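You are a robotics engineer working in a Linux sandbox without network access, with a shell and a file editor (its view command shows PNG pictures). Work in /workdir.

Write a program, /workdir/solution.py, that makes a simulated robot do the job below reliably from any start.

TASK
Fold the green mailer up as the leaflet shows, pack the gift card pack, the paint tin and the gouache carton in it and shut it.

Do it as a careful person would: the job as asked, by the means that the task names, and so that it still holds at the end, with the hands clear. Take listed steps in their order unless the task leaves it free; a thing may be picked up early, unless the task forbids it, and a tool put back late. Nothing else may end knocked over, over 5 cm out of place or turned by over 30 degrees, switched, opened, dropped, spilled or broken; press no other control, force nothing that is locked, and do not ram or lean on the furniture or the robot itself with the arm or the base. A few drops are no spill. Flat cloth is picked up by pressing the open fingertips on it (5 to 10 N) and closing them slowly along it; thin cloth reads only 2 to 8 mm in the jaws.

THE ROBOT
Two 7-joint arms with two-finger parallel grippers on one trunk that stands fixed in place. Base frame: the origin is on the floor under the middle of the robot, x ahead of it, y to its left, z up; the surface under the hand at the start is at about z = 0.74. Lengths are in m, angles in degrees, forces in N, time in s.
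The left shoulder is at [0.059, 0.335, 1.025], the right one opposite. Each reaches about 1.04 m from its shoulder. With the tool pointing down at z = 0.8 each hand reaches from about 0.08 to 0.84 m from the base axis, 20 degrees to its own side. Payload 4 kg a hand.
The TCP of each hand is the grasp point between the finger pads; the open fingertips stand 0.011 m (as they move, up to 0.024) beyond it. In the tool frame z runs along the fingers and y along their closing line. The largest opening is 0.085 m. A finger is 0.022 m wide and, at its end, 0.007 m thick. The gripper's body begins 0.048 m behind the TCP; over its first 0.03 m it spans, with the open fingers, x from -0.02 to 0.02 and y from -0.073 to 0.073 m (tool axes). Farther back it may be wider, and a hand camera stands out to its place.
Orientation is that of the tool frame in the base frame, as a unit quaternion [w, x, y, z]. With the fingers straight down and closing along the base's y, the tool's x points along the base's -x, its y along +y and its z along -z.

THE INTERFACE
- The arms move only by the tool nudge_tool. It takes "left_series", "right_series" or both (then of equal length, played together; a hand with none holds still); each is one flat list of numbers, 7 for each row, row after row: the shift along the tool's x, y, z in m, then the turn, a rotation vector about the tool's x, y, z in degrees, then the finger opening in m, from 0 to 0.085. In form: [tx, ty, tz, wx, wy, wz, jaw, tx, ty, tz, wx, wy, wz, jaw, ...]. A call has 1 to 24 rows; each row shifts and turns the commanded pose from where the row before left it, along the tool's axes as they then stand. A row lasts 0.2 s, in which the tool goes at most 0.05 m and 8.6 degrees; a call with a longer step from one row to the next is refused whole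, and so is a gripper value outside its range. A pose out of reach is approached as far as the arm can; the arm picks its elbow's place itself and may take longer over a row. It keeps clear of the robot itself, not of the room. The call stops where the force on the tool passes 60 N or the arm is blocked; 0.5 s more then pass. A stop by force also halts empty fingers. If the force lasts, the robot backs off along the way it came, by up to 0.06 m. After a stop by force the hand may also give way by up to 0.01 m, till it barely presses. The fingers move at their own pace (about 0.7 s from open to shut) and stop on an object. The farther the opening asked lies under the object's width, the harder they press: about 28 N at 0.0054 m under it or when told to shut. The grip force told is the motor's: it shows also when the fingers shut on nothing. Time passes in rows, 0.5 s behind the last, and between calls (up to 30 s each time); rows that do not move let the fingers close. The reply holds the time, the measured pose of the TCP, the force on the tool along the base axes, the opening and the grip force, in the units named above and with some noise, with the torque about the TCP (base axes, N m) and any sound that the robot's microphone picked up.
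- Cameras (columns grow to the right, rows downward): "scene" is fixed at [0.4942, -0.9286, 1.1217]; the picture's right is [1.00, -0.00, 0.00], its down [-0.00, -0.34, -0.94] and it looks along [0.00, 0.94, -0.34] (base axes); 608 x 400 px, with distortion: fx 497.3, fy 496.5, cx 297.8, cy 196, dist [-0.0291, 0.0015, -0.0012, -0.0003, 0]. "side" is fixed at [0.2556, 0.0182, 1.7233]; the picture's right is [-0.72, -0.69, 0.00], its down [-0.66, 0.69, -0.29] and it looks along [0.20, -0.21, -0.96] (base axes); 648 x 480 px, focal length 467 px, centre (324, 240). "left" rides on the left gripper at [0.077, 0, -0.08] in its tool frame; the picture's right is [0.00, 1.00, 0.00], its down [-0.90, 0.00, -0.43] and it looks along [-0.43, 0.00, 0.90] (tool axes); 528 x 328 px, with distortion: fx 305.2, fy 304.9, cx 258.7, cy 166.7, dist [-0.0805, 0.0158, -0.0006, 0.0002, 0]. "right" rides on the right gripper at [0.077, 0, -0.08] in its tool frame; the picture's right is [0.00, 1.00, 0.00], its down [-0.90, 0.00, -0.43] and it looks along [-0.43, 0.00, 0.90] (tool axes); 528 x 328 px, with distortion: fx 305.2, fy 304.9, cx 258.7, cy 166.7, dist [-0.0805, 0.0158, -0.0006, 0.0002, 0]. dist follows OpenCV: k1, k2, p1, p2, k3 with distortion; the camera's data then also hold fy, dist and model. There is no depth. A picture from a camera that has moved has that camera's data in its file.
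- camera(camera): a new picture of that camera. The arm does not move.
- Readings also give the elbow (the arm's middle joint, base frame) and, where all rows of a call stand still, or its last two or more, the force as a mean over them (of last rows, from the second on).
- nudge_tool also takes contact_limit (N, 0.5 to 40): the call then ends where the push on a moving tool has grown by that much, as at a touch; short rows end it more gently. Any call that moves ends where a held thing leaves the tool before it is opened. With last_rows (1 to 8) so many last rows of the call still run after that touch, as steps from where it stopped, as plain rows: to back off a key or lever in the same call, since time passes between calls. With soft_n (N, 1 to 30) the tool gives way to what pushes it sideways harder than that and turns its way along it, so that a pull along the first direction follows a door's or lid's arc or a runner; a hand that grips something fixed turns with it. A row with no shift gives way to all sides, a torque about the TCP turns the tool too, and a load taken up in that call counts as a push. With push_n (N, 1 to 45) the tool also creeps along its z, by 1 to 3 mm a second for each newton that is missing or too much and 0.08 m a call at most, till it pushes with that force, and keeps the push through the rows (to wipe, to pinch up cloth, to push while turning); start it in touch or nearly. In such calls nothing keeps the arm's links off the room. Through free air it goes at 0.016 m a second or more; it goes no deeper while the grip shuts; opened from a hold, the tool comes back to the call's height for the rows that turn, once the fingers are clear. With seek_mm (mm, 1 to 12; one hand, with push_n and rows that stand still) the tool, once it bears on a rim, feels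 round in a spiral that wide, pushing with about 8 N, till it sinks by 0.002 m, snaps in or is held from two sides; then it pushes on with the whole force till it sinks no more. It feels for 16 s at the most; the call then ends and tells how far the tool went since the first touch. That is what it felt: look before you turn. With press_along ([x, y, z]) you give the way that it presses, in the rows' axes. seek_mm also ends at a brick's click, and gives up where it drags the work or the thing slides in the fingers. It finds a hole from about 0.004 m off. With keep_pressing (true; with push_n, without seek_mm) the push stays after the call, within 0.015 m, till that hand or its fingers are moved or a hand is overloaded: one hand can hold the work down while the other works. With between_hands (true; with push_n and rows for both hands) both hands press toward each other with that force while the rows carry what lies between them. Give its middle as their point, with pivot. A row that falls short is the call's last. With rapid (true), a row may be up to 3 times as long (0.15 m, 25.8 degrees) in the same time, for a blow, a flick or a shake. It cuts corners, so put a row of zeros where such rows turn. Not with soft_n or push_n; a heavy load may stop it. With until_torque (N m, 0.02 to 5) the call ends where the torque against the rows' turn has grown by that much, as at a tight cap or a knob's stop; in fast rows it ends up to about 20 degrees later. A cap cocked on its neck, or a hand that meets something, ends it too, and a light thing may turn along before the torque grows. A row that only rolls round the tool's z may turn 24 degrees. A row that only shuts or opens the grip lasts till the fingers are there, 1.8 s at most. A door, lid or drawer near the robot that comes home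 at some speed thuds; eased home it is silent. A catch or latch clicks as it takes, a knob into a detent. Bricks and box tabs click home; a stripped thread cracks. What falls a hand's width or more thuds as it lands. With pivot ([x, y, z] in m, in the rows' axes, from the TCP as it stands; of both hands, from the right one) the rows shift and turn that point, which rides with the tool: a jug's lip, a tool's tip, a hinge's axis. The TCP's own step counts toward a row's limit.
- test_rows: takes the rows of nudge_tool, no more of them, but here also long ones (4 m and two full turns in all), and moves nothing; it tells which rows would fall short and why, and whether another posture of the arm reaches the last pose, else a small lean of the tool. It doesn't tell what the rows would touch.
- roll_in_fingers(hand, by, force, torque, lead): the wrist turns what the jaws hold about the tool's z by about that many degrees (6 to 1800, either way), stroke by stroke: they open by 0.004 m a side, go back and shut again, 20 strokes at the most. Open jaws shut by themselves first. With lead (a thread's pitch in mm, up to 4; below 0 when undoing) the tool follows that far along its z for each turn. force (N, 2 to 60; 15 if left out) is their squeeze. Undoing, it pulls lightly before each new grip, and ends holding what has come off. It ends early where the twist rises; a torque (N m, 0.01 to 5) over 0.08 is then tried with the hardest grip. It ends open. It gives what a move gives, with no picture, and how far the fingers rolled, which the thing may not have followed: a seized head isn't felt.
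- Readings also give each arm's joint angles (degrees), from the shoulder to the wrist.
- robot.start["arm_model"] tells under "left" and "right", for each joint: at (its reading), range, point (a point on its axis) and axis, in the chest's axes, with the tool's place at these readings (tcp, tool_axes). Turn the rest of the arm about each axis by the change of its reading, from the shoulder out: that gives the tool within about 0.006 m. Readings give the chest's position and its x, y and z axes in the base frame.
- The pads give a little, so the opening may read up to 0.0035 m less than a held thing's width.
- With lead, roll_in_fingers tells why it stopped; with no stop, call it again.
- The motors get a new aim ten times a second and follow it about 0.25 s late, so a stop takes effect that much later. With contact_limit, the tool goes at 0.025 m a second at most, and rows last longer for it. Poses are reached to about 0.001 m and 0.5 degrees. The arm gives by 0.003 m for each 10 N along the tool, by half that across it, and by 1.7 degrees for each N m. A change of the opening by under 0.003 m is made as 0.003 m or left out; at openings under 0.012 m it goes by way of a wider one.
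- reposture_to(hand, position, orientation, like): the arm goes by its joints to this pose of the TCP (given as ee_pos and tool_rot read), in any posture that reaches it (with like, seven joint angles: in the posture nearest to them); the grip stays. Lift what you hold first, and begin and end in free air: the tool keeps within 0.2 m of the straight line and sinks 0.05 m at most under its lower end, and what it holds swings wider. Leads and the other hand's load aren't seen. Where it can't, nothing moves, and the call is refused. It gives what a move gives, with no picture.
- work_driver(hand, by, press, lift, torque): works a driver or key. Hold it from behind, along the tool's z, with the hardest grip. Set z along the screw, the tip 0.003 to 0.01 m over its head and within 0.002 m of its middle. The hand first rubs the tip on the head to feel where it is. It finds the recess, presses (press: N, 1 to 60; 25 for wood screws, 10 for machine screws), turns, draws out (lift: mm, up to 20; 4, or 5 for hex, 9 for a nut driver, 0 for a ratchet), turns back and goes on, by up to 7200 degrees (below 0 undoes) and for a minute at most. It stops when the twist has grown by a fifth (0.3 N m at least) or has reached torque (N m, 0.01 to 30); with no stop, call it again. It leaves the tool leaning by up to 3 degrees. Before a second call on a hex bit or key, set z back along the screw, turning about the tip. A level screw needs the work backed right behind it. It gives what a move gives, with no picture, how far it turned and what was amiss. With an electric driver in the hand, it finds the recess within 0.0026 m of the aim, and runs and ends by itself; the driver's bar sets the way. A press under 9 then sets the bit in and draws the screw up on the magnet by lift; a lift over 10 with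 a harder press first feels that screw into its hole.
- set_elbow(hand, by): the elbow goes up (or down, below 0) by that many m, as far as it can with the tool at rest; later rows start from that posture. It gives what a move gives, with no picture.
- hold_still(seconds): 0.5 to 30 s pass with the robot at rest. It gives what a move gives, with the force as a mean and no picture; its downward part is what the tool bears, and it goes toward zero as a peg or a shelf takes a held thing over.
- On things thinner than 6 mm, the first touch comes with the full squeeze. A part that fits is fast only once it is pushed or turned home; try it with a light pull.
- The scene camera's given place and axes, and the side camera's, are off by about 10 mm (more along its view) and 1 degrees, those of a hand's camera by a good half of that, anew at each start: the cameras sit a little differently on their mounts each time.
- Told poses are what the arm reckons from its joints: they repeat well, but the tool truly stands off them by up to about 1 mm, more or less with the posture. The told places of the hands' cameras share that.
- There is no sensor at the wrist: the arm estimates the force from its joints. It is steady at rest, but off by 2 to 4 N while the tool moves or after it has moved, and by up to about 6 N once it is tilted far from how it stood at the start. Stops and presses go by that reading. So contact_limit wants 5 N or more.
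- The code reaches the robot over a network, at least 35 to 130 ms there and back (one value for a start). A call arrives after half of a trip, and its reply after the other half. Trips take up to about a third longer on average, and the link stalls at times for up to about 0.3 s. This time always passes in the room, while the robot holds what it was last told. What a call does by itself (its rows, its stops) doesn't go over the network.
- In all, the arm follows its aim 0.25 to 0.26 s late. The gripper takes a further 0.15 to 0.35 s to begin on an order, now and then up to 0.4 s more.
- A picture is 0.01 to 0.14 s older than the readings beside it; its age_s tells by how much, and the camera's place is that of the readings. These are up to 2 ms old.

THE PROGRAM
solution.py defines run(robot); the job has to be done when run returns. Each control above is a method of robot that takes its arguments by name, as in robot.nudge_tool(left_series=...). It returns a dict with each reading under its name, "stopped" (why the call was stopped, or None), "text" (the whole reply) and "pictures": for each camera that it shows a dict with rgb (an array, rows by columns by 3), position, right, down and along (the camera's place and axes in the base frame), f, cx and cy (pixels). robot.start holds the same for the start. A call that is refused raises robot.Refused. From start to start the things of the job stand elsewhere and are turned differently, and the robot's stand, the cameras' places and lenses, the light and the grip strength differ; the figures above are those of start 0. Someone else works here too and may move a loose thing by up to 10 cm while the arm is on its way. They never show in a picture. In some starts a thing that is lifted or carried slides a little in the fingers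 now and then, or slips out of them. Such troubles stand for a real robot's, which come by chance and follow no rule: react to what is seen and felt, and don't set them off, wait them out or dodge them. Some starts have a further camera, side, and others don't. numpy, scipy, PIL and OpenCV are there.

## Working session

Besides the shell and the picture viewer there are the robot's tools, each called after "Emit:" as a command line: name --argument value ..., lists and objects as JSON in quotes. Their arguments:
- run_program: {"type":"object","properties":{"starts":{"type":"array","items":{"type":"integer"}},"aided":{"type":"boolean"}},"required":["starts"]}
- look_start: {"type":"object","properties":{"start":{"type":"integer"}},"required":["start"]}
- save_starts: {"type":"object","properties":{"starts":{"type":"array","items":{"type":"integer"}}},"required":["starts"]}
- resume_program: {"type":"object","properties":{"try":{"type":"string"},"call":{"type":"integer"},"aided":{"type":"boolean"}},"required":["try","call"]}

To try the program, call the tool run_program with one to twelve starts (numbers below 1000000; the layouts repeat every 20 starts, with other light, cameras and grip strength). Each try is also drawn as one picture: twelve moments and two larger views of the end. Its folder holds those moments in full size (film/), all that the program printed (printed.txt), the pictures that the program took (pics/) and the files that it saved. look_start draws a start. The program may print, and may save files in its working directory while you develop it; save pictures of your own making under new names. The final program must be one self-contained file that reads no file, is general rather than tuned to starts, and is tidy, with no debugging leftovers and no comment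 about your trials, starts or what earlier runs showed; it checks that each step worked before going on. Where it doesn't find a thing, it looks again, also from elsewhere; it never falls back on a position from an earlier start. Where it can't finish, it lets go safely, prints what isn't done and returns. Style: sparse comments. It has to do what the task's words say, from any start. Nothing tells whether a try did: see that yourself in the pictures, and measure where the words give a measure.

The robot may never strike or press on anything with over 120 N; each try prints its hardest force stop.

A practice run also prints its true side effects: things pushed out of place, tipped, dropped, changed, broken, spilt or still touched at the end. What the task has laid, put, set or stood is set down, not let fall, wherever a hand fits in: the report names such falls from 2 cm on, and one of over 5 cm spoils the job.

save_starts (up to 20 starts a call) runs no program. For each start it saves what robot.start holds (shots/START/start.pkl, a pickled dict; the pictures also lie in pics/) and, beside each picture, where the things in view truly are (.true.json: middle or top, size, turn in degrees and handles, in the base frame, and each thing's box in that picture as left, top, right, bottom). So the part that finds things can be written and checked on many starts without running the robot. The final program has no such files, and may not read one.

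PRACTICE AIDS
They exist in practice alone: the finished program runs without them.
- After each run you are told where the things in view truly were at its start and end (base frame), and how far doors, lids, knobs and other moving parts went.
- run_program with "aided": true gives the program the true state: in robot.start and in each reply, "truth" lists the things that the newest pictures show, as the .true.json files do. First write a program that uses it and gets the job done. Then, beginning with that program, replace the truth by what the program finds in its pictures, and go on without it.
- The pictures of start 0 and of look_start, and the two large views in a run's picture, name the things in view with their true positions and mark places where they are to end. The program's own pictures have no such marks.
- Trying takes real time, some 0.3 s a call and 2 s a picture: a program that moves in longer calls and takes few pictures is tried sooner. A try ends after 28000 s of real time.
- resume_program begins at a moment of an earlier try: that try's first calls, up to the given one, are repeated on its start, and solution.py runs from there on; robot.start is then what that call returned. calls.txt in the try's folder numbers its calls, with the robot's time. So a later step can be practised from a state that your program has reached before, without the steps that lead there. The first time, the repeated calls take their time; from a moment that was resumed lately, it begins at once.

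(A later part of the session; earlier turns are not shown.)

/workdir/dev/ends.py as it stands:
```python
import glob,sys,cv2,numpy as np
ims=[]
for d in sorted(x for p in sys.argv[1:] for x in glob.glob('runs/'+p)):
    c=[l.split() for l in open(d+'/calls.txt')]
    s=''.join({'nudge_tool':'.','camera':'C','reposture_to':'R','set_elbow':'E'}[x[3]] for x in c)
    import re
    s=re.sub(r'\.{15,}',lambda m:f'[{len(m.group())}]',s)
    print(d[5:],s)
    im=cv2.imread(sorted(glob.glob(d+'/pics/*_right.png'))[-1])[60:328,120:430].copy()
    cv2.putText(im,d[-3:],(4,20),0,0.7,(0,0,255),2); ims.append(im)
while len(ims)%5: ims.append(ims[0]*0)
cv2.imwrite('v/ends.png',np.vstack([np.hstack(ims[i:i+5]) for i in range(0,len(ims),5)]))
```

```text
truly, parts that move: green mailer front wall turns from 90 (shut) to 0 (open) degrees: 0 at the start, 0 to 104.9 on the way, 89.3 at the end; green mailer right outer wall turns from 90 (shut) to 0 (open) degrees: -0 at the start, -0 to 90.4 on the way, 89.6 at the end; green mailer right front ear turns from 90 (shut) to 0 (open) degrees: -0 at the start, -0 to 156 on the way, 89.5 at the end; green mailer back wall turns from 90 (shut) to 0 (open) degrees: -0 at the start, -0 to 161.9 on the way, 91.1 at the end; green mailer right wall top turns from 90 (shut) to 0 (open) degrees: 0 at the start, 0 to 98.9 on the way, 90.7 at the end; green mailer right back ear turns from 90 (shut) to 0 (open) degrees: 0 at the start, -76.4 to 154.6 on the way, 89.5 at the end; green mailer left front ear turns from 90 (shut) to 0 (open) degrees: -0 at the start, -0 to 157.7 on the way, 89.5 at the end; green mailer left outer wall turns from 90 (shut) to 0 (open) degrees: -0 at the start, -0 to 90.4 on the way, 89.6 at the end
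The mailer is folded, packed and shut.

start 302: the program ran to its end; ended at 563 s after 293 calls; force stops 0; side effects: none; picture: runs/105_start302/film.png
truly, at the start (base frame, m): green mailer middle [0.355, -0.181, 0.741], turned -97.0 degrees; gift card pack middle [0.396, 0.165, 0.752], turned -93.0 degrees; green mailer inside top [0.359, -0.181, 0.743], turned -97.0 degrees; paint tin middle [0.306, 0.166, 0.752], turned -88.0 degrees; gouache carton middle [0.479, 0.163, 0.753], turned -89.0 degrees; green mailer lid middle [0.523, -0.203, 0.741], turned to -0.0 degrees (shut 90.0, open 0.0); green mailer back wall middle [0.44, -0.192, 0.741], turned to -0.0 degrees (shut 90.0, open 0.0); green mailer right lid wing middle [0.511, -0.302, 0.741], turned to 0.0 degrees (shut 90.0, open 0.0); green mailer tuck flap middle [0.603, -0.213, 0.741], turned to -0.0 degrees (shut 90.0, open 0.0); green mailer left lid wing middle [0.536, -0.103, 0.741], turned to 0.0 degrees (shut 90.0, open 0.0); green mailer right back ear middle [0.425, -0.299, 0.741], turned to 0.0 degrees (shut 90.0, open 0.0); green mailer left back ear middle [0.453, -0.084, 0.741], turned to 0.0 degrees (shut 90.0, open 0.0); goods tray middle [0.391, 0.165, 0.745], turned -91.0 degrees; green mailer right outer wall middle [0.34, -0.3, 0.741], turned to -0.0 degrees (shut 90.0, open 0.0); green mailer left outer wall middle [0.371, -0.062, 0.741], turned to -0.0 degrees (shut 90.0, open 0.0); green mailer right wall top middle [0.336, -0.334, 0.741], turned to 0.0 degrees (shut 90.0, open 0.0)
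truly, at the end (base frame, m): green mailer middle [0.42, -0.211, 0.741], turned -90.0 degrees; gift card pack middle [0.422, -0.234, 0.751], turned 179.0 degrees; green mailer inside top [0.424, -0.211, 0.743], turned -90.0 degrees; paint tin middle [0.426, -0.241, 0.767], turned -180.0 degrees; gouache carton middle [0.424, -0.178, 0.752], turned 180.0 degrees; green mailer left wall top middle [0.42, -0.126, 0.804], turned to 92.6 degrees (shut 90.0, open 0.0); green mailer left outer wall middle [0.42, -0.123, 0.773], turned to 89.6 degrees (shut 90.0, open 0.0); green mailer left lid wing middle [0.421, -0.138, 0.779], turned to 98.6 degrees (shut 90.0, open 0.0); green mailer left inner wall middle [0.42, -0.13, 0.773], turned to 86.8 degrees (shut 90.0, open 0.0); green mailer left front ear middle [0.389, -0.126, 0.772], turned to 89.5 degrees (shut 90.0, open 0.0); green mailer left back ear middle [0.449, -0.126, 0.771], turned to 89.5 degrees (shut 90.0, open 0.0); green mailer right wall top middle [0.42, -0.296, 0.804], turned to 91.5 degrees (shut 90.0, open 0.0); green mailer right front ear middle [0.389, -0.296, 0.772], turned to 89.5 degrees (shut 90.0, open 0.0); green mailer right outer wall middle [0.42, -0.3, 0.773], turned to 89.6 degrees (shut 90.0, open 0.0); green mailer right lid wing middle [0.421, -0.286, 0.779], turned to 96.4 degrees (shut 90.0, open 0.0); green mailer right inner wall middle [0.42, -0.293, 0.773], turned to 87.9 degrees (shut 90.0, open 0.0)
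truly, parts that move: green mailer lid turns from 90 (shut) to 0 (open) degrees: -0 at the start, -59.5 to 91.4 on the way, 91.4 at the end; green mailer back wall turns from 90 (shut) to 0 (open) degrees: -0 at the start, -0 to 161.9 on the way, 91.1 at the end; green mailer right lid wing turns from 90 (shut) to 0 (open) degrees: 0 at the start, 0 to 168.5 on the way, 96.4 at the end; green mailer tuck flap turns from 90 (shut) to 0 (open) degrees: -0 at the start, -0.6 to 115.1 on the way, 88.2 at the end; green mailer left lid wing turns from 90 (shut) to 0 (open) degrees: 0 at the start, 0 to 172 on the way, 98.6 at the end; green mailer right back ear turns from 90 (shut) to 0 (open) degrees: 0 at the start, -76.6 to 157.7 on the way, 89.5 at the end; green mailer left back ear turns from 90 (shut) to 0 (open) degrees: 0 at the start, -76.6 to 156.7 on the way, 89.5 at the end; green mailer right outer wall turns from 90 (shut) to 0 (open) degrees: -0 at the start, -0 to 90.4 on the way, 89.6 at the end
The mailer is folded, packed and shut.

start 303: the program ran to its end; ended at 551 s after 301 calls; force stops 0; side effects: none; picture: runs/105_start303/film.png
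truly, at the start (base frame, m): green mailer middle [0.411, -0.177, 0.741], turned -102.0 degrees; gift card pack middle [0.469, 0.169, 0.752], turned -89.0 degrees; green mailer inside top [0.415, -0.178, 0.743], turned -102.0 degrees; paint tin middle [0.379, 0.165, 0.752], turned -84.0 degrees; gouache carton middle [0.552, 0.173, 0.753], turned -85.0 degrees; green mailer right lid wing middle [0.556, -0.311, 0.741], turned to 0.0 degrees (shut 90.0, open 0.0); green mailer lid middle [0.576, -0.213, 0.741], turned to -0.0 degrees (shut 90.0, open 0.0); green mailer right back ear middle [0.47, -0.301, 0.741], turned to 0.0 degrees (shut 90.0, open 0.0); green mailer back wall middle [0.494, -0.195, 0.741], turned to -0.0 degrees (shut 90.0, open 0.0); green mailer tuck flap middle [0.655, -0.23, 0.741], turned to -0.0 degrees (shut 90.0, open 0.0); green mailer right outer wall middle [0.386, -0.295, 0.741], turned to -0.0 degrees (shut 90.0, open 0.0); green mailer left lid wing middle [0.598, -0.115, 0.741], turned to 0.0 degrees (shut 90.0, open 0.0); green mailer right wall top middle [0.378, -0.329, 0.741], turned to 0.0 degrees (shut 90.0, open 0.0); green mailer right inner wall middle [0.371, -0.362, 0.741], turned to 0.0 degrees (shut 90.0, open 0.0); green mailer left back ear middle [0.516, -0.089, 0.741], turned to 0.0 degrees (shut 90.0, open 0.0); goods tray middle [0.464, 0.169, 0.745], turned -87.0 degrees
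truly, at the end (base frame, m): green mailer middle [0.42, -0.211, 0.741], turned -90.0 degrees; gift card pack middle [0.422, -0.236, 0.751], turned 179.0 degrees; green mailer inside top [0.424, -0.211, 0.743], turned -90.0 degrees; paint tin middle [0.422, -0.246, 0.767], turned 180.0 degrees; gouache carton middle [0.422, -0.178, 0.752], turned -180.0 degrees; green mailer left wall top middle [0.42, -0.126, 0.804], turned to 91.9 degrees (shut 90.0, open 0.0); green mailer left outer wall middle [0.42, -0.123, 0.773], turned to 89.6 degrees (shut 90.0, open 0.0); green mailer left lid wing middle [0.421, -0.137, 0.779], turned to 97.2 degrees (shut 90.0, open 0.0); green mailer left inner wall middle [0.42, -0.13, 0.773], turned to 87.5 degrees (shut 90.0, open 0.0); green mailer left front ear middle [0.389, -0.126, 0.772], turned to 89.5 degrees (shut 90.0, open 0.0); green mailer left back ear middle [0.449, -0.126, 0.771], turned to 89.5 degrees (shut 90.0, open 0.0); green mailer right wall top middle [0.42, -0.296, 0.804], turned to 93.0 degrees (shut 90.0, open 0.0); green mailer right front ear middle [0.39, -0.296, 0.772], turned to 89.5 degrees (shut 90.0, open 0.0); green mailer right outer wall middle [0.42, -0.3, 0.773], turned to 89.6 degrees (shut 90.0, open 0.0); green mailer right lid wing middle [0.422, -0.285, 0.779], turned to 98.5 degrees (shut 90.0, open 0.0); green mailer right inner wall middle [0.42, -0.293, 0.773], turned to 86.3 degrees (shut 90.0, open 0.0)
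truly, parts that move: green mailer right lid wing turns from 90 (shut) to 0 (open) degrees: 0 at the start, 0 to 172 on the way, 98.5 at the end; green mailer lid turns from 90 (shut) to 0 (open) degrees: -0 at the start, -59.8 to 91.3 on the way, 91.3 at the end; green mailer right back ear turns from 90 (shut) to 0 (open) degrees: 0 at the start, -76.7 to 156 on the way, 89.5 at the end; green mailer back wall turns from 90 (shut) to 0 (open) degrees: -0 at the start, -0 to 162 on the way, 91.1 at the end; green mailer tuck flap turns from 90 (shut) to 0 (open) degrees: -0 at the start, -0.5 to 114.1 on the way, 88.3 at the end; green mailer right outer wall turns from 90 (shut) to 0 (open) degrees: -0 at the start, -0 to 90.4 on the way, 89.6 at the end; green mailer left lid wing turns from 90 (shut) to 0 (open) degrees: 0 at the start, 0 to 170.9 on the way, 97.2 at the end; green mailer right wall top turns from 90 (shut) to 0 (open) degrees: 0 at the start, 0 to 99.1 on the way, 93 at the end
The mailer is folded, packed and shut.

start 304: the program ran to its end; ended at 550 s after 292 calls; force stops 0; side effects: none; picture: runs/105_start304/film.png
truly, at the start (base frame, m): green mailer middle [0.453, -0.18, 0.741], turned -98.0 degrees; gift card pack middle [0.484, 0.228, 0.752], turned -92.0 degrees; green mailer inside top [0.457, -0.181, 0.743], turned -98.0 degrees; paint tin middle [0.394, 0.227, 0.752], turned -87.0 degrees; gouache carton middle [0.567, 0.228, 0.753], turned -88.0 degrees; green mailer left outer wall middle [0.469, -0.061, 0.741], turned to -0.0 degrees (shut 90.0, open 0.0); green mailer front wall middle [0.369, -0.169, 0.741], turned to 0.0 degrees (shut 90.0, open 0.0); green mailer left front ear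 middle [0.385, -0.061, 0.741], turned to -0.0 degrees (shut 90.0, open 0.0); green mailer left wall top middle [0.474, -0.027, 0.741], turned to 0.0 degrees (shut 90.0, open 0.0); green mailer back wall middle [0.538, -0.192, 0.741], turned to -0.0 degrees (shut 90.0, open 0.0); goods tray middle [0.479, 0.228, 0.745], turned -90.0 degrees; green mailer left back ear middle [0.551, -0.084, 0.741], turned to 0.0 degrees (shut 90.0, open 0.0); green mailer left inner wall middle [0.479, 0.007, 0.741], turned to 0.0 degrees (shut 90.0, open 0.0); green mailer right outer wall middle [0.437, -0.299, 0.741], turned to -0.0 degrees (shut 90.0, open 0.0); green mailer right front ear middle [0.355, -0.276, 0.741], turned to -0.0 degrees (shut 90.0, open 0.0); green mailer right back ear middle [0.522, -0.299, 0.741], turned to 0.0 degrees (shut 90.0, open 0.0)
truly, at the end (base frame, m): green mailer middle [0.421, -0.212, 0.741], turned -89.0 degrees; gift card pack middle [0.42, -0.234, 0.751], turned -180.0 degrees; green mailer inside top [0.425, -0.212, 0.743], turned -89.0 degrees; paint tin middle [0.423, -0.243, 0.767], turned 180.0 degrees; gouache carton middle [0.423, -0.176, 0.752], turned -179.0 degrees; green mailer left wall top middle [0.42, -0.127, 0.804], turned to 91.1 degrees (shut 90.0, open 0.0); green mailer left outer wall middle [0.42, -0.123, 0.773], turned to 89.6 degrees (shut 90.0, open 0.0); green mailer left lid wing middle [0.421, -0.137, 0.779], turned to 95.7 degrees (shut 90.0, open 0.0); green mailer left inner wall middle [0.42, -0.13, 0.773], turned to 88.3 degrees (shut 90.0, open 0.0); green mailer left front ear middle [0.389, -0.127, 0.772], turned to 89.5 degrees (shut 90.0, open 0.0); green mailer right wall top middle [0.422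, -0.297, 0.805], turned to 90.1 degrees (shut 90.0, open 0.0); green mailer left back ear middle [0.449, -0.126, 0.771], turned to 89.5 degrees (shut 90.0, open 0.0); green mailer right front ear middle [0.391, -0.297, 0.772], turned to 89.5 degrees (shut 90.0, open 0.0); green mailer right outer wall middle [0.422, -0.3, 0.773], turned to 89.6 degrees (shut 90.0, open 0.0); green mailer right lid wing middle [0.423, -0.286, 0.779], turned to 97.2 degrees (shut 90.0, open 0.0); green mailer right inner wall middle [0.422, -0.293, 0.774], turned to 89.3 degrees (shut 90.0, open 0.0)
truly, parts that move: green mailer left outer wall turns from 90 (shut) to 0 (open) degrees: -0 at the start, -0 to 90.4 on the way, 89.6 at the end; green mailer front wall turns from 90 (shut) to 0 (open) degrees: 0 at the start, 0 to 104.6 on the way, 89.3 at the end; green mailer left front ear turns from 90 (shut) to 0 (open) degrees: -0 at the start, -0 to 156.7 on the way, 89.5 at the end; green mailer left wall top turns from 90 (shut) to 0 (open) degrees: 0 at the start, 0 to 99.6 on the way, 91.1 at the end; green mailer back wall turns from 90 (shut) to 0 (open) degrees: -0 at the start, -0 to 161.9 on the way, 91 at the end; green mailer left back ear turns from 90 (shut) to 0 (open) degrees: 0 at the start, -76.5 to 156.2 on the way, 89.5 at the end; green mailer left inner wall turns from 90 (shut) to 0 (open) degrees: 0 at the start, 0 to 108.9 on the way, 88.3 at the end; green mailer right outer wall turns from 90 (shut) to 0 (open) degrees: -0 at the start, -0 to 90.4 on the way, 89.6 at the end
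The mailer is folded, packed and shut.

start 305: the program ran to its end; ended at 590 s after 312 calls; force stops 0; side effects: none; picture: runs/105_start305/film.png
truly, at the start (base frame, m): green mailer middle [0.522, -0.192, 0.741], turned -134.0 degrees; gift card pack middle [0.507, 0.229, 0.752], turned -81.0 degrees; green mailer inside top [0.525, -0.194, 0.743], turned -134.0 degrees; paint tin middle [0.418, 0.212, 0.752], turned -76.0 degrees; gouache carton middle [0.588, 0.245, 0.753], turned -77.0 degrees; goods tray middle [0.502, 0.228, 0.745], turned -79.0 degrees; green mailer front wall middle [0.461, -0.133, 0.741], turned to 0.0 degrees (shut 90.0, open 0.0); green mailer right front ear middle [0.387, -0.212, 0.741], turned to -0.0 degrees (shut 90.0, open 0.0); green mailer left front ear middle [0.536, -0.055, 0.741], turned to -0.0 degrees (shut 90.0, open 0.0); green mailer right outer wall middle [0.44, -0.278, 0.741], turned to -0.0 degrees (shut 90.0, open 0.0); green mailer left outer wall middle [0.605, -0.105, 0.741], turned to -0.0 degrees (shut 90.0, open 0.0); green mailer right wall top middle [0.416, -0.304, 0.741], turned to 0.0 degrees (shut 90.0, open 0.0); green mailer back wall middle [0.585, -0.251, 0.741], turned to -0.0 degrees (shut 90.0, open 0.0); green mailer left wall top middle [0.629, -0.079, 0.741], turned to 0.0 degrees (shut 90.0, open 0.0); green mailer right inner wall middle [0.392, -0.329, 0.741], turned to 0.0 degrees (shut 90.0, open 0.0); green mailer right back ear middle [0.508, -0.328, 0.741], turned to 0.0 degrees (shut 90.0, open 0.0)
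truly, at the end (base frame, m): green mailer middle [0.421, -0.21, 0.741], turned -90.0 degrees; gift card pack middle [0.42, -0.233, 0.751], turned -180.0 degrees; green mailer inside top [0.425, -0.21, 0.743], turned -90.0 degrees; paint tin middle [0.425, -0.242, 0.767], turned 179.0 degrees; gouache carton middle [0.422, -0.175, 0.752], turned -180.0 degrees; green mailer left wall top middle [0.421, -0.124, 0.805], turned to 90.2 degrees (shut 90.0, open 0.0); green mailer left outer wall middle [0.421, -0.121, 0.773], turned to 89.6 degrees (shut 90.0, open 0.0); green mailer left lid wing middle [0.422, -0.135, 0.779], turned to 96.9 degrees (shut 90.0, open 0.0); green mailer left inner wall middle [0.421, -0.128, 0.774], turned to 89.1 degrees (shut 90.0, open 0.0); green mailer left front ear middle [0.39, -0.124, 0.772], turned to 89.5 degrees (shut 90.0, open 0.0); green mailer left back ear middle [0.451, -0.125, 0.771], turned to 89.5 degrees (shut 90.0, open 0.0); green mailer right wall top middle [0.42, -0.295, 0.804], turned to 92.4 degrees (shut 90.0, open 0.0); green mailer right front ear middle [0.39, -0.295, 0.772], turned to 89.5 degrees (shut 90.0, open 0.0); green mailer right outer wall middle [0.42, -0.298, 0.773], turned to 89.6 degrees (shut 90.0, open 0.0); green mailer right lid wing middle [0.422, -0.283, 0.779], turned to 98.8 degrees (shut 90.0, open 0.0); green mailer right inner wall middle [0.42, -0.291, 0.773], turned to 86.9 degrees (shut 90.0, open 0.0)
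truly, parts that move: green mailer front wall turns from 90 (shut) to 0 (open) degrees: 0 at the start, 0 to 104.3 on the way, 89.3 at the end; green mailer right front ear turns from 90 (shut) to 0 (open) degrees: -0 at the start, -0 to 158.5 on the way, 89.5 at the end; green mailer left front ear turns from 90 (shut) to 0 (open) degrees: -0 at the start, -0 to 156.3 on the way, 89.5 at the end; green mailer right outer wall turns from 90 (shut) to 0 (open) degrees: -0 at the start, -0 to 90.4 on the way, 89.6 at the end; green mailer left outer wall turns from 90 (shut) to 0 (open) degrees: -0 at the start, -0 to 90.4 on the way, 89.6 at the end; green mailer right wall top turns from 90 (shut) to 0 (open) degrees: 0 at the start, 0 to 98.6 on the way, 92.4 at the end; green mailer back wall turns from 90 (shut) to 0 (open) degrees: -0 at the start, -0 to 161.9 on the way, 91 at the end; green mailer left wall top turns from 90 (shut) to 0 (open) degrees: 0 at the start, 0 to 99.6 on the way, 90.2 at the end
The mailer is folded, packed and shut.

start 307: the program ran to its end; ended at 540 s after 295 calls; force stops 0; side effects: none; picture: runs/105_start307/film.png
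truly, at the start (base frame, m): green mailer middle [0.366, -0.242, 0.741], turned -91.0 degrees; gift card pack middle [0.443, 0.133, 0.752], turned -83.0 degrees; green mailer inside top [0.37, -0.242, 0.743], turned -91.0 degrees; paint tin middle [0.354, 0.119, 0.752], turned -78.0 degrees; gouache carton middle [0.525, 0.146, 0.753], turned -79.0 degrees; green mailer back wall middle [0.451, -0.243, 0.741], turned to -0.0 degrees (shut 90.0, open 0.0); green mailer lid middle [0.535, -0.244, 0.741], turned to -0.0 degrees (shut 90.0, open 0.0); green mailer right back ear middle [0.448, -0.352, 0.741], turned to 0.0 degrees (shut 90.0, open 0.0); green mailer right lid wing middle [0.534, -0.345, 0.741], turned to 0.0 degrees (shut 90.0, open 0.0); green mailer left back ear middle [0.451, -0.134, 0.741], turned to 0.0 degrees (shut 90.0, open 0.0); green mailer left lid wing middle [0.537, -0.144, 0.741], turned to 0.0 degrees (shut 90.0, open 0.0); goods tray middle [0.438, 0.133, 0.745], turned -81.0 degrees; green mailer tuck flap middle [0.615, -0.246, 0.741], turned to -0.0 degrees (shut 90.0, open 0.0); green mailer right outer wall middle [0.364, -0.362, 0.741], turned to -0.0 degrees (shut 90.0, open 0.0); green mailer right wall top middle [0.363, -0.397, 0.741], turned to 0.0 degrees (shut 90.0, open 0.0); green mailer left outer wall middle [0.367, -0.122, 0.741], turned to -0.0 degrees (shut 90.0, open 0.0)
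truly, at the end (base frame, m): green mailer middle [0.42, -0.212, 0.741], turned -91.0 degrees; gift card pack middle [0.417, -0.235, 0.751], turned 179.0 degrees; green mailer inside top [0.424, -0.212, 0.743], turned -91.0 degrees; paint tin middle [0.418, -0.244, 0.767], turned 179.0 degrees; gouache carton middle [0.419, -0.178, 0.752], turned 179.0 degrees; green mailer left wall top middle [0.421, -0.127, 0.804], turned to 91.7 degrees (shut 90.0, open 0.0); green mailer left outer wall middle [0.421, -0.124, 0.773], turned to 89.6 degrees (shut 90.0, open 0.0); green mailer left lid wing middle [0.422, -0.138, 0.779], turned to 96.2 degrees (shut 90.0, open 0.0); green mailer left front ear middle [0.391, -0.127, 0.772], turned to 89.5 degrees (shut 90.0, open 0.0); green mailer left inner wall middle [0.421, -0.131, 0.773], turned to 87.6 degrees (shut 90.0, open 0.0); green mailer right wall top middle [0.419, -0.298, 0.804], turned to 91.9 degrees (shut 90.0, open 0.0); green mailer left back ear middle [0.451, -0.128, 0.771], turned to 89.5 degrees (shut 90.0, open 0.0); green mailer right front ear middle [0.389, -0.297, 0.772], turned to 89.5 degrees (shut 90.0, open 0.0); green mailer right outer wall middle [0.419, -0.301, 0.773], turned to 89.6 degrees (shut 90.0, open 0.0); green mailer right lid wing middle [0.421, -0.287, 0.779], turned to 96.8 degrees (shut 90.0, open 0.0); green mailer right inner wall middle [0.42, -0.294, 0.773], turned to 87.5 degrees (shut 90.0, open 0.0)
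truly, parts that move: green mailer back wall turns from 90 (shut) to 0 (open) degrees: -0 at the start, -0 to 161.7 on the way, 91 at the end; green mailer lid turns from 90 (shut) to 0 (open) degrees: -0 at the start, -59.7 to 91.5 on the way, 91.5 at the end; green mailer right back ear turns from 90 (shut) to 0 (open) degrees: 0 at the start, -75.8 to 160 on the way, 89.5 at the end; green mailer right lid wing turns from 90 (shut) to 0 (open) degrees: 0 at the start, 0 to 169.8 on the way, 96.8 at the end; green mailer left back ear turns from 90 (shut) to 0 (open) degrees: 0 at the start, -75.8 to 154.9 on the way, 89.5 at the end; green mailer left lid wing turns from 90 (shut) to 0 (open) degrees: 0 at the start, 0 to 169.3 on the way, 96.2 at the end; green mailer tuck flap turns from 90 (shut) to 0 (open) degrees: -0 at the start, -0.5 to 113.3 on the way, 88.1 at the end; green mailer right outer wall turns from 90 (shut) to 0 (open) degrees: -0 at the start, -0 to 90.4 on the way, 89.6 at the end
The mailer is folded, packed and shut.

start 309: the program ran to its end; ended at 573 s after 304 calls; force stops 0; side effects: none; picture: runs/105_start309/film.png
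truly, at the start (base frame, m): green mailer middle [0.4, -0.213, 0.741], turned -118.0 degrees; gift card pack middle [0.437, 0.161, 0.752], turned -78.0 degrees; green mailer inside top [0.404, -0.215, 0.743], turned -118.0 degrees; paint tin middle [0.35, 0.14, 0.752], turned -73.0 degrees; gouache carton middle [0.518, 0.181, 0.753], turned -74.0 degrees; goods tray middle [0.433, 0.16, 0.745], turned -76.0 degrees; green mailer back wall middle [0.476, -0.254, 0.741], turned to -0.0 degrees (shut 90.0, open 0.0); green mailer left back ear middle [0.526, -0.157, 0.741], turned to 0.0 degrees (shut 90.0, open 0.0); green mailer lid middle [0.55, -0.293, 0.741], turned to -0.0 degrees (shut 90.0, open 0.0); green mailer left lid wing middle [0.597, -0.205, 0.741], turned to 0.0 degrees (shut 90.0, open 0.0); green mailer left outer wall middle [0.457, -0.108, 0.741], turned to -0.0 degrees (shut 90.0, open 0.0); green mailer left wall top middle [0.473, -0.077, 0.741], turned to 0.0 degrees (shut 90.0, open 0.0); green mailer right back ear middle [0.424, -0.349, 0.741], turned to 0.0 degrees (shut 90.0, open 0.0); green mailer right lid wing middle [0.503, -0.382, 0.741], turned to 0.0 degrees (shut 90.0, open 0.0); green mailer tuck flap middle [0.621, -0.331, 0.741], turned to -0.0 degrees (shut 90.0, open 0.0); green mailer left inner wall middle [0.489, -0.047, 0.741], turned to 0.0 degrees (shut 90.0, open 0.0)
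truly, at the end (base frame, m): green mailer middle [0.421, -0.21, 0.741], turned -90.0 degrees; gift card pack middle [0.421, -0.234, 0.751], turned 179.0 degrees; green mailer inside top [0.425, -0.21, 0.743], turned -90.0 degrees; paint tin middle [0.421, -0.242, 0.767], turned 179.0 degrees; gouache carton middle [0.422, -0.176, 0.752], turned -180.0 degrees; green mailer left wall top middle [0.421, -0.125, 0.805], turned to 88.7 degrees (shut 90.0, open 0.0); green mailer left outer wall middle [0.421, -0.122, 0.773], turned to 89.6 degrees (shut 90.0, open 0.0); green mailer left lid wing middle [0.422, -0.137, 0.779], turned to 97.9 degrees (shut 90.0, open 0.0); green mailer left inner wall middle [0.421, -0.129, 0.774], turned to 90.7 degrees (shut 90.0, open 0.0); green mailer left front ear middle [0.391, -0.125, 0.772], turned to 89.5 degrees (shut 90.0, open 0.0); green mailer left back ear middle [0.451, -0.125, 0.771], turned to 89.5 degrees (shut 90.0, open 0.0); green mailer right wall top middle [0.421, -0.296, 0.804], turned to 92.5 degrees (shut 90.0, open 0.0); green mailer right front ear middle [0.39, -0.295, 0.772], turned to 89.5 degrees (shut 90.0, open 0.0); green mailer right outer wall middle [0.421, -0.299, 0.773], turned to 89.6 degrees (shut 90.0, open 0.0); green mailer right lid wing middle [0.422, -0.285, 0.779], turned to 97.4 degrees (shut 90.0, open 0.0); green mailer right inner wall middle [0.421, -0.292, 0.773], turned to 86.8 degrees (shut 90.0, open 0.0)
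truly, parts that move: green mailer back wall turns from 90 (shut) to 0 (open) degrees: -0 at the start, -0 to 162.1 on the way, 91 at the end; green mailer left back ear turns from 90 (shut) to 0 (open) degrees: 0 at the start, -77 to 153.3 on the way, 89.5 at the end; green mailer lid turns from 90 (shut) to 0 (open) degrees: -0 at the start, -59.9 to 91.5 on the way, 91.5 at the end; green mailer left lid wing turns from 90 (shut) to 0 (open) degrees: 0 at the start, 0 to 171.3 on the way, 97.9 at the end; green mailer left outer wall turns from 90 (shut) to 0 (open) degrees: -0 at the start, -0 to 90.4 on the way, 89.6 at the end; green mailer left wall top turns from 90 (shut) to 0 (open) degrees: 0 at the start, 0 to 99.5 on the way, 88.7 at the end; green mailer right back ear turns from 90 (shut) to 0 (open) degrees: 0 at the start, -77 to 157.4 on the way, 89.5 at the end; green mailer right lid wing turns from 90 (shut) to 0 (open) degrees: 0 at the start, 0 to 169.7 on the way, 97.4 at the end
The mailer is folded, packed and shut.

start 313: the program ran to its end; ended at 552 s after 301 calls; force stops 0; side effects: none; picture: runs/105_start313/film.png
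truly, at the start (base frame, m): green mailer middle [0.419, -0.145, 0.741], turned -150.0 degrees; gift card pack middle [0.393, 0.14, 0.752], turned -86.0 degrees; green mailer inside top [0.421, -0.148, 0.743], turned -150.0 degrees; paint tin middle [0.304, 0.13, 0.752], turned -81.0 degrees; gouache carton middle [0.476, 0.149, 0.753], turned -82.0 degrees; green mailer back wall middle [0.461, -0.219, 0.741], turned to -0.0 degrees (shut 90.0, open 0.0); green mailer lid middle [0.503, -0.292, 0.741], turned to -0.0 degrees (shut 90.0, open 0.0); green mailer left lid wing middle [0.59, -0.243, 0.741], turned to 0.0 degrees (shut 90.0, open 0.0); green mailer left back ear middle [0.555, -0.164, 0.741], turned to 0.0 degrees (shut 90.0, open 0.0); green mailer right lid wing middle [0.415, -0.342, 0.741], turned to 0.0 degrees (shut 90.0, open 0.0); green mailer right back ear middle [0.366, -0.272, 0.741], turned to 0.0 degrees (shut 90.0, open 0.0); green mailer tuck flap middle [0.542, -0.362, 0.741], turned to -0.0 degrees (shut 90.0, open 0.0); green mailer left outer wall middle [0.523, -0.086, 0.741], turned to -0.0 degrees (shut 90.0, open 0.0); green mailer right outer wall middle [0.314, -0.204, 0.741], turned to -0.0 degrees (shut 90.0, open 0.0); green mailer left wall top middle [0.553, -0.068, 0.741], turned to 0.0 degrees (shut 90.0, open 0.0); goods tray middle [0.388, 0.14, 0.745], turned -84.0 degrees
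truly, at the end (base frame, m): green mailer middle [0.42, -0.212, 0.741], turned -90.0 degrees; gift card pack middle [0.423, -0.234, 0.751], turned 180.0 degrees; green mailer inside top [0.424, -0.212, 0.743], turned -90.0 degrees; paint tin middle [0.426, -0.244, 0.767], turned 180.0 degrees; gouache carton middle [0.423, -0.177, 0.752], turned -180.0 degrees; green mailer left wall top middle [0.42, -0.127, 0.805], turned to 88.3 degrees (shut 90.0, open 0.0); green mailer left outer wall middle [0.42, -0.124, 0.773], turned to 89.6 degrees (shut 90.0, open 0.0); green mailer left inner wall middle [0.42, -0.131, 0.774], turned to 91.1 degrees (shut 90.0, open 0.0); green mailer left lid wing middle [0.422, -0.139, 0.779], turned to 97.6 degrees (shut 90.0, open 0.0); green mailer left front ear middle [0.39, -0.127, 0.772], turned to 89.5 degrees (shut 90.0, open 0.0); green mailer right wall top middle [0.421, -0.298, 0.804], turned to 90.5 degrees (shut 90.0, open 0.0); green mailer left back ear middle [0.45, -0.127, 0.771], turned to 89.5 degrees (shut 90.0, open 0.0); green mailer right front ear middle [0.39, -0.298, 0.772], turned to 89.5 degrees (shut 90.0, open 0.0); green mailer right outer wall middle [0.421, -0.301, 0.773], turned to 89.6 degrees (shut 90.0, open 0.0); green mailer right lid wing middle [0.422, -0.287, 0.779], turned to 96.3 degrees (shut 90.0, open 0.0); green mailer right inner wall middle [0.421, -0.294, 0.773], turned to 88.9 degrees (shut 90.0, open 0.0)
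truly, parts that move: green mailer back wall turns from 90 (shut) to 0 (open) degrees: -0 at the start, -0 to 162.2 on the way, 91 at the end; green mailer lid turns from 90 (shut) to 0 (open) degrees: -0 at the start, -59.7 to 91.5 on the way, 91.5 at the end; green mailer left lid wing turns from 90 (shut) to 0 (open) degrees: 0 at the start, 0 to 172 on the way, 97.6 at the end; green mailer left back ear turns from 90 (shut) to 0 (open) degrees: 0 at the start, -77.4 to 155 on the way, 89.5 at the end; green mailer right lid wing turns from 90 (shut) to 0 (open) degrees: 0 at the start, 0 to 168.3 on the way, 96.3 at the end; green mailer right back ear turns from 90 (shut) to 0 (open) degrees: 0 at the start, -77.4 to 154 on the way, 89.5 at the end; green mailer tuck flap turns from 90 (shut) to 0 (open) degrees: -0 at the start, -0.5 to 113.7 on the way, 88.1 at the end; green mailer left outer wall turns from 90 (shut) to 0 (open) degrees: -0 at the start, -0 to 90.4 on the way, 89.6 at the end
The mailer is folded, packed and shut.

start 314: the program ran to its end; ended at 614 s after 327 calls; force stops 0; side effects: none; picture: runs/105_start314/film.png
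truly, at the start (base frame, m): green mailer middle [0.484, -0.192, 0.741], turned -160.0 degrees; gift card pack middle [0.507, 0.187, 0.752], turned -87.0 degrees; green mailer inside top [0.485, -0.196, 0.743], turned -160.0 degrees; paint tin middle [0.417, 0.179, 0.752], turned -82.0 degrees; gouache carton middle [0.589, 0.195, 0.753], turned -83.0 degrees; goods tray middle [0.502, 0.187, 0.745], turned -85.0 degrees; green mailer back wall middle [0.513, -0.272, 0.741], turned to -0.0 degrees (shut 90.0, open 0.0); green mailer front wall middle [0.455, -0.111, 0.741], turned to 0.0 degrees (shut 90.0, open 0.0); green mailer left outer wall middle [0.597, -0.151, 0.741], turned to -0.0 degrees (shut 90.0, open 0.0); green mailer left back ear middle [0.615, -0.234, 0.741], turned to 0.0 degrees (shut 90.0, open 0.0); green mailer left front ear middle [0.558, -0.076, 0.741], turned to -0.0 degrees (shut 90.0, open 0.0); green mailer left wall top middle [0.63, -0.14, 0.741], turned to 0.0 degrees (shut 90.0, open 0.0); green mailer right outer wall middle [0.371, -0.232, 0.741], turned to -0.0 degrees (shut 90.0, open 0.0); green mailer right back ear middle [0.41, -0.307, 0.741], turned to 0.0 degrees (shut 90.0, open 0.0); green mailer right front ear middle [0.353, -0.149, 0.741], turned to -0.0 degrees (shut 90.0, open 0.0); green mailer lid middle [0.541, -0.351, 0.741], turned to -0.0 degrees (shut 90.0, open 0.0)
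truly, at the end (base frame, m): green mailer middle [0.421, -0.212, 0.741], turned -90.0 degrees; gift card pack middle [0.422, -0.235, 0.751], turned 179.0 degrees; green mailer inside top [0.425, -0.212, 0.743], turned -90.0 degrees; paint tin middle [0.426, -0.244, 0.767], turned 180.0 degrees; gouache carton middle [0.423, -0.178, 0.752], turned 180.0 degrees; green mailer left wall top middle [0.421, -0.127, 0.804], turned to 90.8 degrees (shut 90.0, open 0.0); green mailer left outer wall middle [0.421, -0.123, 0.773], turned to 89.6 degrees (shut 90.0, open 0.0); green mailer left lid wing middle [0.422, -0.138, 0.779], turned to 97.1 degrees (shut 90.0, open 0.0); green mailer left inner wall middle [0.421, -0.131, 0.773], turned to 88.5 degrees (shut 90.0, open 0.0); green mailer left front ear middle [0.39, -0.127, 0.772], turned to 89.5 degrees (shut 90.0, open 0.0); green mailer left back ear middle [0.45, -0.127, 0.771], turned to 89.5 degrees (shut 90.0, open 0.0); green mailer right wall top middle [0.421, -0.297, 0.805], turned to 88.6 degrees (shut 90.0, open 0.0); green mailer right front ear middle [0.39, -0.297, 0.772], turned to 89.5 degrees (shut 90.0, open 0.0); green mailer right outer wall middle [0.421, -0.3, 0.773], turned to 89.6 degrees (shut 90.0, open 0.0); green mailer right lid wing middle [0.422, -0.285, 0.779], turned to 98.6 degrees (shut 90.0, open 0.0); green mailer right inner wall middle [0.421, -0.293, 0.774], turned to 90.7 degrees (shut 90.0, open 0.0)
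truly, parts that move: green mailer back wall turns from 90 (shut) to 0 (open) degrees: -0 at the start, -0 to 162 on the way, 91 at the end; green mailer front wall turns from 90 (shut) to 0 (open) degrees: 0 at the start, 0 to 104.3 on the way, 89.4 at the end; green mailer left outer wall turns from 90 (shut) to 0 (open) degrees: -0 at the start, -0 to 90.4 on the way, 89.6 at the end; green mailer left back ear turns from 90 (shut) to 0 (open) degrees: 0 at the start, -76.9 to 156.4 on the way, 89.5 at the end; green mailer left front ear turns from 90 (shut) to 0 (open) degrees: -0 at the start, -0 to 158.7 on the way, 89.5 at the end; green mailer left wall top turns from 90 (shut) to 0 (open) degrees: 0 at the start, 0 to 99.6 on the way, 90.8 at the end; green mailer right outer wall turns from 90 (shut) to 0 (open) degrees: -0 at the start, -0 to 90.4 on the way, 89.6 at the end; green mailer right back ear turns from 90 (shut) to 0 (open) degrees: 0 at the start, -76.9 to 149.6 on the way, 89.5 at the end
The mailer is folded, packed and shut.

start 315: the program ran to its end; ended at 595 s after 302 calls; force stops 0; side effects: none; picture: runs/105_start315/film.png
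truly, at the start (base frame, m): green mailer middle [0.455, -0.055, 0.741], turned -56.0 degrees; gift card pack middle [0.478, 0.287, 0.752], turned -93.0 degrees; green mailer inside top [0.458, -0.053, 0.743], turned -56.0 degrees; paint tin middle [0.388, 0.288, 0.752], turned -88.0 degrees; gouache carton middle [0.561, 0.285, 0.753], turned -89.0 degrees; goods tray middle [0.473, 0.287, 0.745], turned -91.0 degrees; green mailer front wall middle [0.384, -0.103, 0.741], turned to 0.0 degrees (shut 90.0, open 0.0); green mailer right front ear middle [0.446, -0.192, 0.741], turned to -0.0 degrees (shut 90.0, open 0.0); green mailer right outer wall middle [0.522, -0.154, 0.741], turned to -0.0 degrees (shut 90.0, open 0.0); green mailer right wall top middle [0.541, -0.183, 0.741], turned to 0.0 degrees (shut 90.0, open 0.0); green mailer back wall middle [0.525, -0.007, 0.741], turned to -0.0 degrees (shut 90.0, open 0.0); green mailer right back ear middle [0.585, -0.098, 0.741], turned to 0.0 degrees (shut 90.0, open 0.0); green mailer left lid wing middle [0.539, 0.123, 0.741], turned to 0.0 degrees (shut 90.0, open 0.0); green mailer right inner wall middle [0.56, -0.212, 0.741], turned to 0.0 degrees (shut 90.0, open 0.0); green mailer left front ear middle [0.324, -0.012, 0.741], turned to -0.0 degrees (shut 90.0, open 0.0); green mailer left outer wall middle [0.387, 0.044, 0.741], turned to -0.0 degrees (shut 90.0, open 0.0)
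truly, at the end (base frame, m): green mailer middle [0.421, -0.211, 0.741], turned -90.0 degrees; gift card pack middle [0.423, -0.234, 0.751], turned 180.0 degrees; green mailer inside top [0.425, -0.211, 0.743], turned -90.0 degrees; paint tin middle [0.423, -0.242, 0.767], turned 180.0 degrees; gouache carton middle [0.423, -0.177, 0.752], turned -180.0 degrees; green mailer left wall top middle [0.421, -0.126, 0.804], turned to 91.7 degrees (shut 90.0, open 0.0); green mailer left outer wall middle [0.421, -0.123, 0.773], turned to 89.6 degrees (shut 90.0, open 0.0); green mailer left lid wing middle [0.422, -0.137, 0.779], turned to 97.5 degrees (shut 90.0, open 0.0); green mailer left inner wall middle [0.421, -0.13, 0.773], turned to 87.6 degrees (shut 90.0, open 0.0); green mailer left front ear middle [0.39, -0.126, 0.772], turned to 89.5 degrees (shut 90.0, open 0.0); green mailer right wall top middle [0.421, -0.296, 0.804], turned to 92.0 degrees (shut 90.0, open 0.0); green mailer left back ear middle [0.451, -0.126, 0.771], turned to 89.5 degrees (shut 90.0, open 0.0); green mailer right front ear middle [0.39, -0.296, 0.772], turned to 89.5 degrees (shut 90.0, open 0.0); green mailer right outer wall middle [0.421, -0.3, 0.773], turned to 89.6 degrees (shut 90.0, open 0.0); green mailer right lid wing middle [0.422, -0.285, 0.779], turned to 97.9 degrees (shut 90.0, open 0.0); green mailer right inner wall middle [0.421, -0.293, 0.773], turned to 87.3 degrees (shut 90.0, open 0.0)
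truly, parts that move: green mailer front wall turns from 90 (shut) to 0 (open) degrees: 0 at the start, 0 to 104.6 on the way, 89.3 at the end; green mailer right front ear turns from 90 (shut) to 0 (open) degrees: -0 at the start, -0 to 158.8 on the way, 89.5 at the end; green mailer right outer wall turns from 90 (shut) to 0 (open) degrees: -0 at the start, -0 to 90.4 on the way, 89.6 at the end; green mailer right wall top turns from 90 (shut) to 0 (open) degrees: 0 at the start, 0 to 99.5 on the way, 92 at the end; green mailer back wall turns from 90 (shut) to 0 (open) degrees: -0 at the start, -0 to 161.7 on the way, 91 at the end; green mailer right back ear turns from 90 (shut) to 0 (open) degrees: 0 at the start, -75.8 to 155.2 on the way, 89.5 at the end; green mailer left lid wing turns from 90 (shut) to 0 (open) degrees: 0 at the start, 0 to 170.5 on the way, 97.5 at the end; green mailer right inner wall turns from 90 (shut) to 0 (open) degrees: 0 at the start, 0 to 109 on the way, 87.3 at the end
The mailer is folded, packed and shut.
```

```bash
cd /workdir && python3 dev/ends.py '105*' | sed 's/RR.CC..CC..CC.//; s/C.C.CC.C//; s/105_start//' ; cmp solution.py solution_105.py && echo same; python3 -c "
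import cv2; im=cv2.imread('v/ends.png'); cv2.imwrite('v/ends.png',cv2.resize(im,None,fx=0.7,fy=0.7,interpolation=cv2.INTER_AREA))"
```

```text
165 CC.CC......CC.CC.....CC..CC[27]C[142]...C.C.C....C.C.....C...C.C.C....C.C.....C...C.C.C....C.C.....C..C.C..C[21]CC...CC
300 CC.CC.....CC.CC.....CC..CC[27]C[140]...C.C.C....C.C.....C...C.C.C....C.C.....C...C.C.C..C.C....C.C.....C..C.C..C[21]CC...CC
301 CC.CC......CC.CC.....CC..CC[27]C[138]...C.C.C....C.C.....C...C.C.C....C.C.....C...C.C.C....C.C.....C..C.C..C[20]CC...CC
302 CC.CC.....CC..CC[27]C[128]...C.C.C....C.C.....C...C.C.C....C.C.....C...C.C.C....C.C.....C..C.C..C[21]CC...CC
303 CC.CC.....CC..CC[27]C[136]...C.C.C....C.C.....C...C.C.C....C.C.....C...C.C.C....C.C.....C..C.C..C[21]CC...CC
304 CC.CC.....CC..CC[27]C[127]...C.C.C....C.C.....C...C.C.C....C.C.....C...C.C.C....C.C.....C..C.C..C[21]CC...CC
305 CC.CC......CC.CC.....CC..CC[27]C[136]...C.C.C....C.C.....C...C.C.C....C.C.....C...C.C.C....C.C.....C..C.C..C[21]CC...CC
307 CC.CC.....CC..CC[27]C[130]...C.C.C....C.C.....C...C.C.C....C.C.....C...C.C.C....C.C.....C..C.C..C[21]CC...CC
309 CC.CC.....CC.CC.....CC..CC[27]C[125]...C.C.C....C.C.....C...C.C.C....C.C........C...C.C.C....C.C.....C..C.C..C[22]CC...CC
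313 CC.CC......CC..CC[27]C[135]...C.C.C....C.C.....C...C.C.C....C.C.....C...C.C.C....C.C.....C..C.C..C[21]CC...CC
314 CC.CC......CC.CC.....CC..CC[27]C[151]...C.C.C....C.C.....C...C.C.C....C.C.....C...C.C.C....C.C.....C..C.C..C[21]CC...CC
315 CC.CC......CC..CC[27]C[137]...C.C.C....C.C.....C...C.C.C....C.C.....C...C.C.C....C.C.....C..C.C..C[20]CC...CC
same
```

View /workdir/v/ends.png

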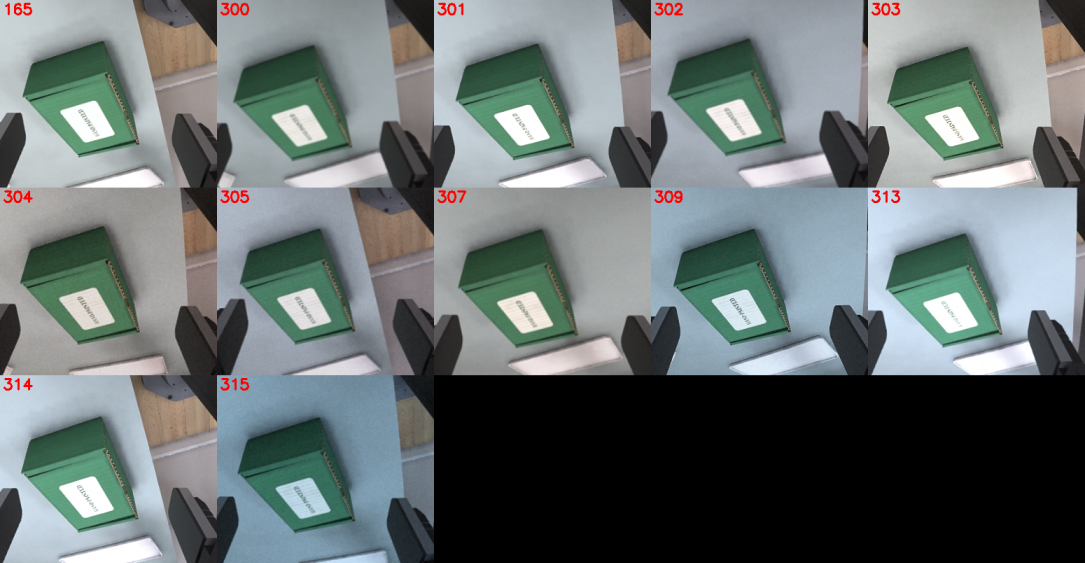

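```bash
cd /workdir && cmp solution.py solution_105.py && echo same && python3 -m py_compile solution.py && echo compiles && wc -l solution.py && grep -nE "open\(|truth|imwrite|pickle|\.save\(" solution.py | head; ls -dt */ | head -20
```

```text
same
compiles
1331 solution.py
1281:    def reopen(self, lid):
1295:                self.reopen(lid)
__pycache__/
runs/
src_105/
v/
dev/
src_103/
src_102/
src/
src_094/
shots/
src_078/
src_075/
src_066/
src_058/
src_055/
x/
src_054/
pics/
start0/
```

View /workdir/v/ends.png

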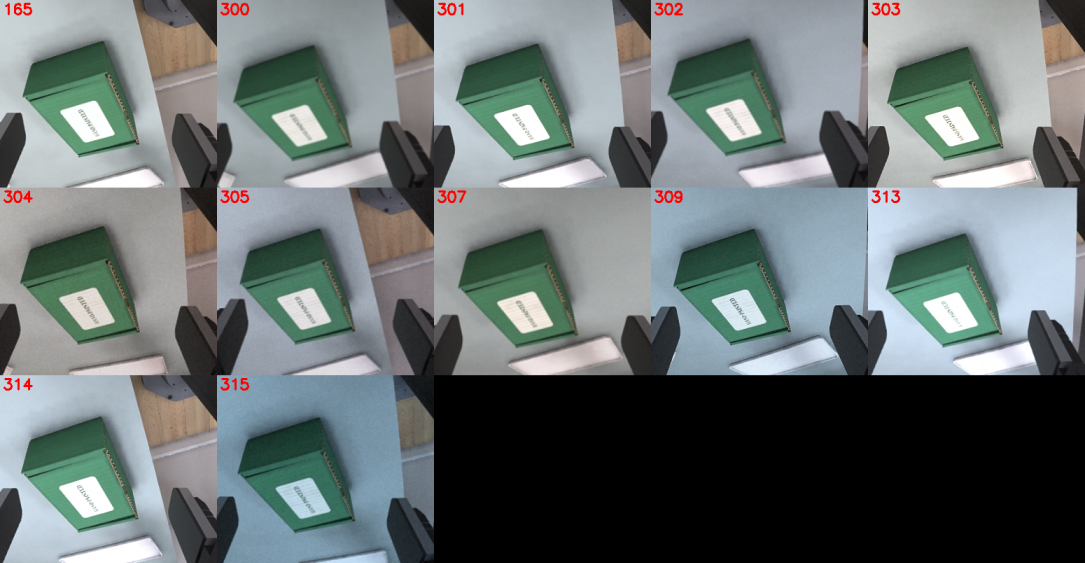

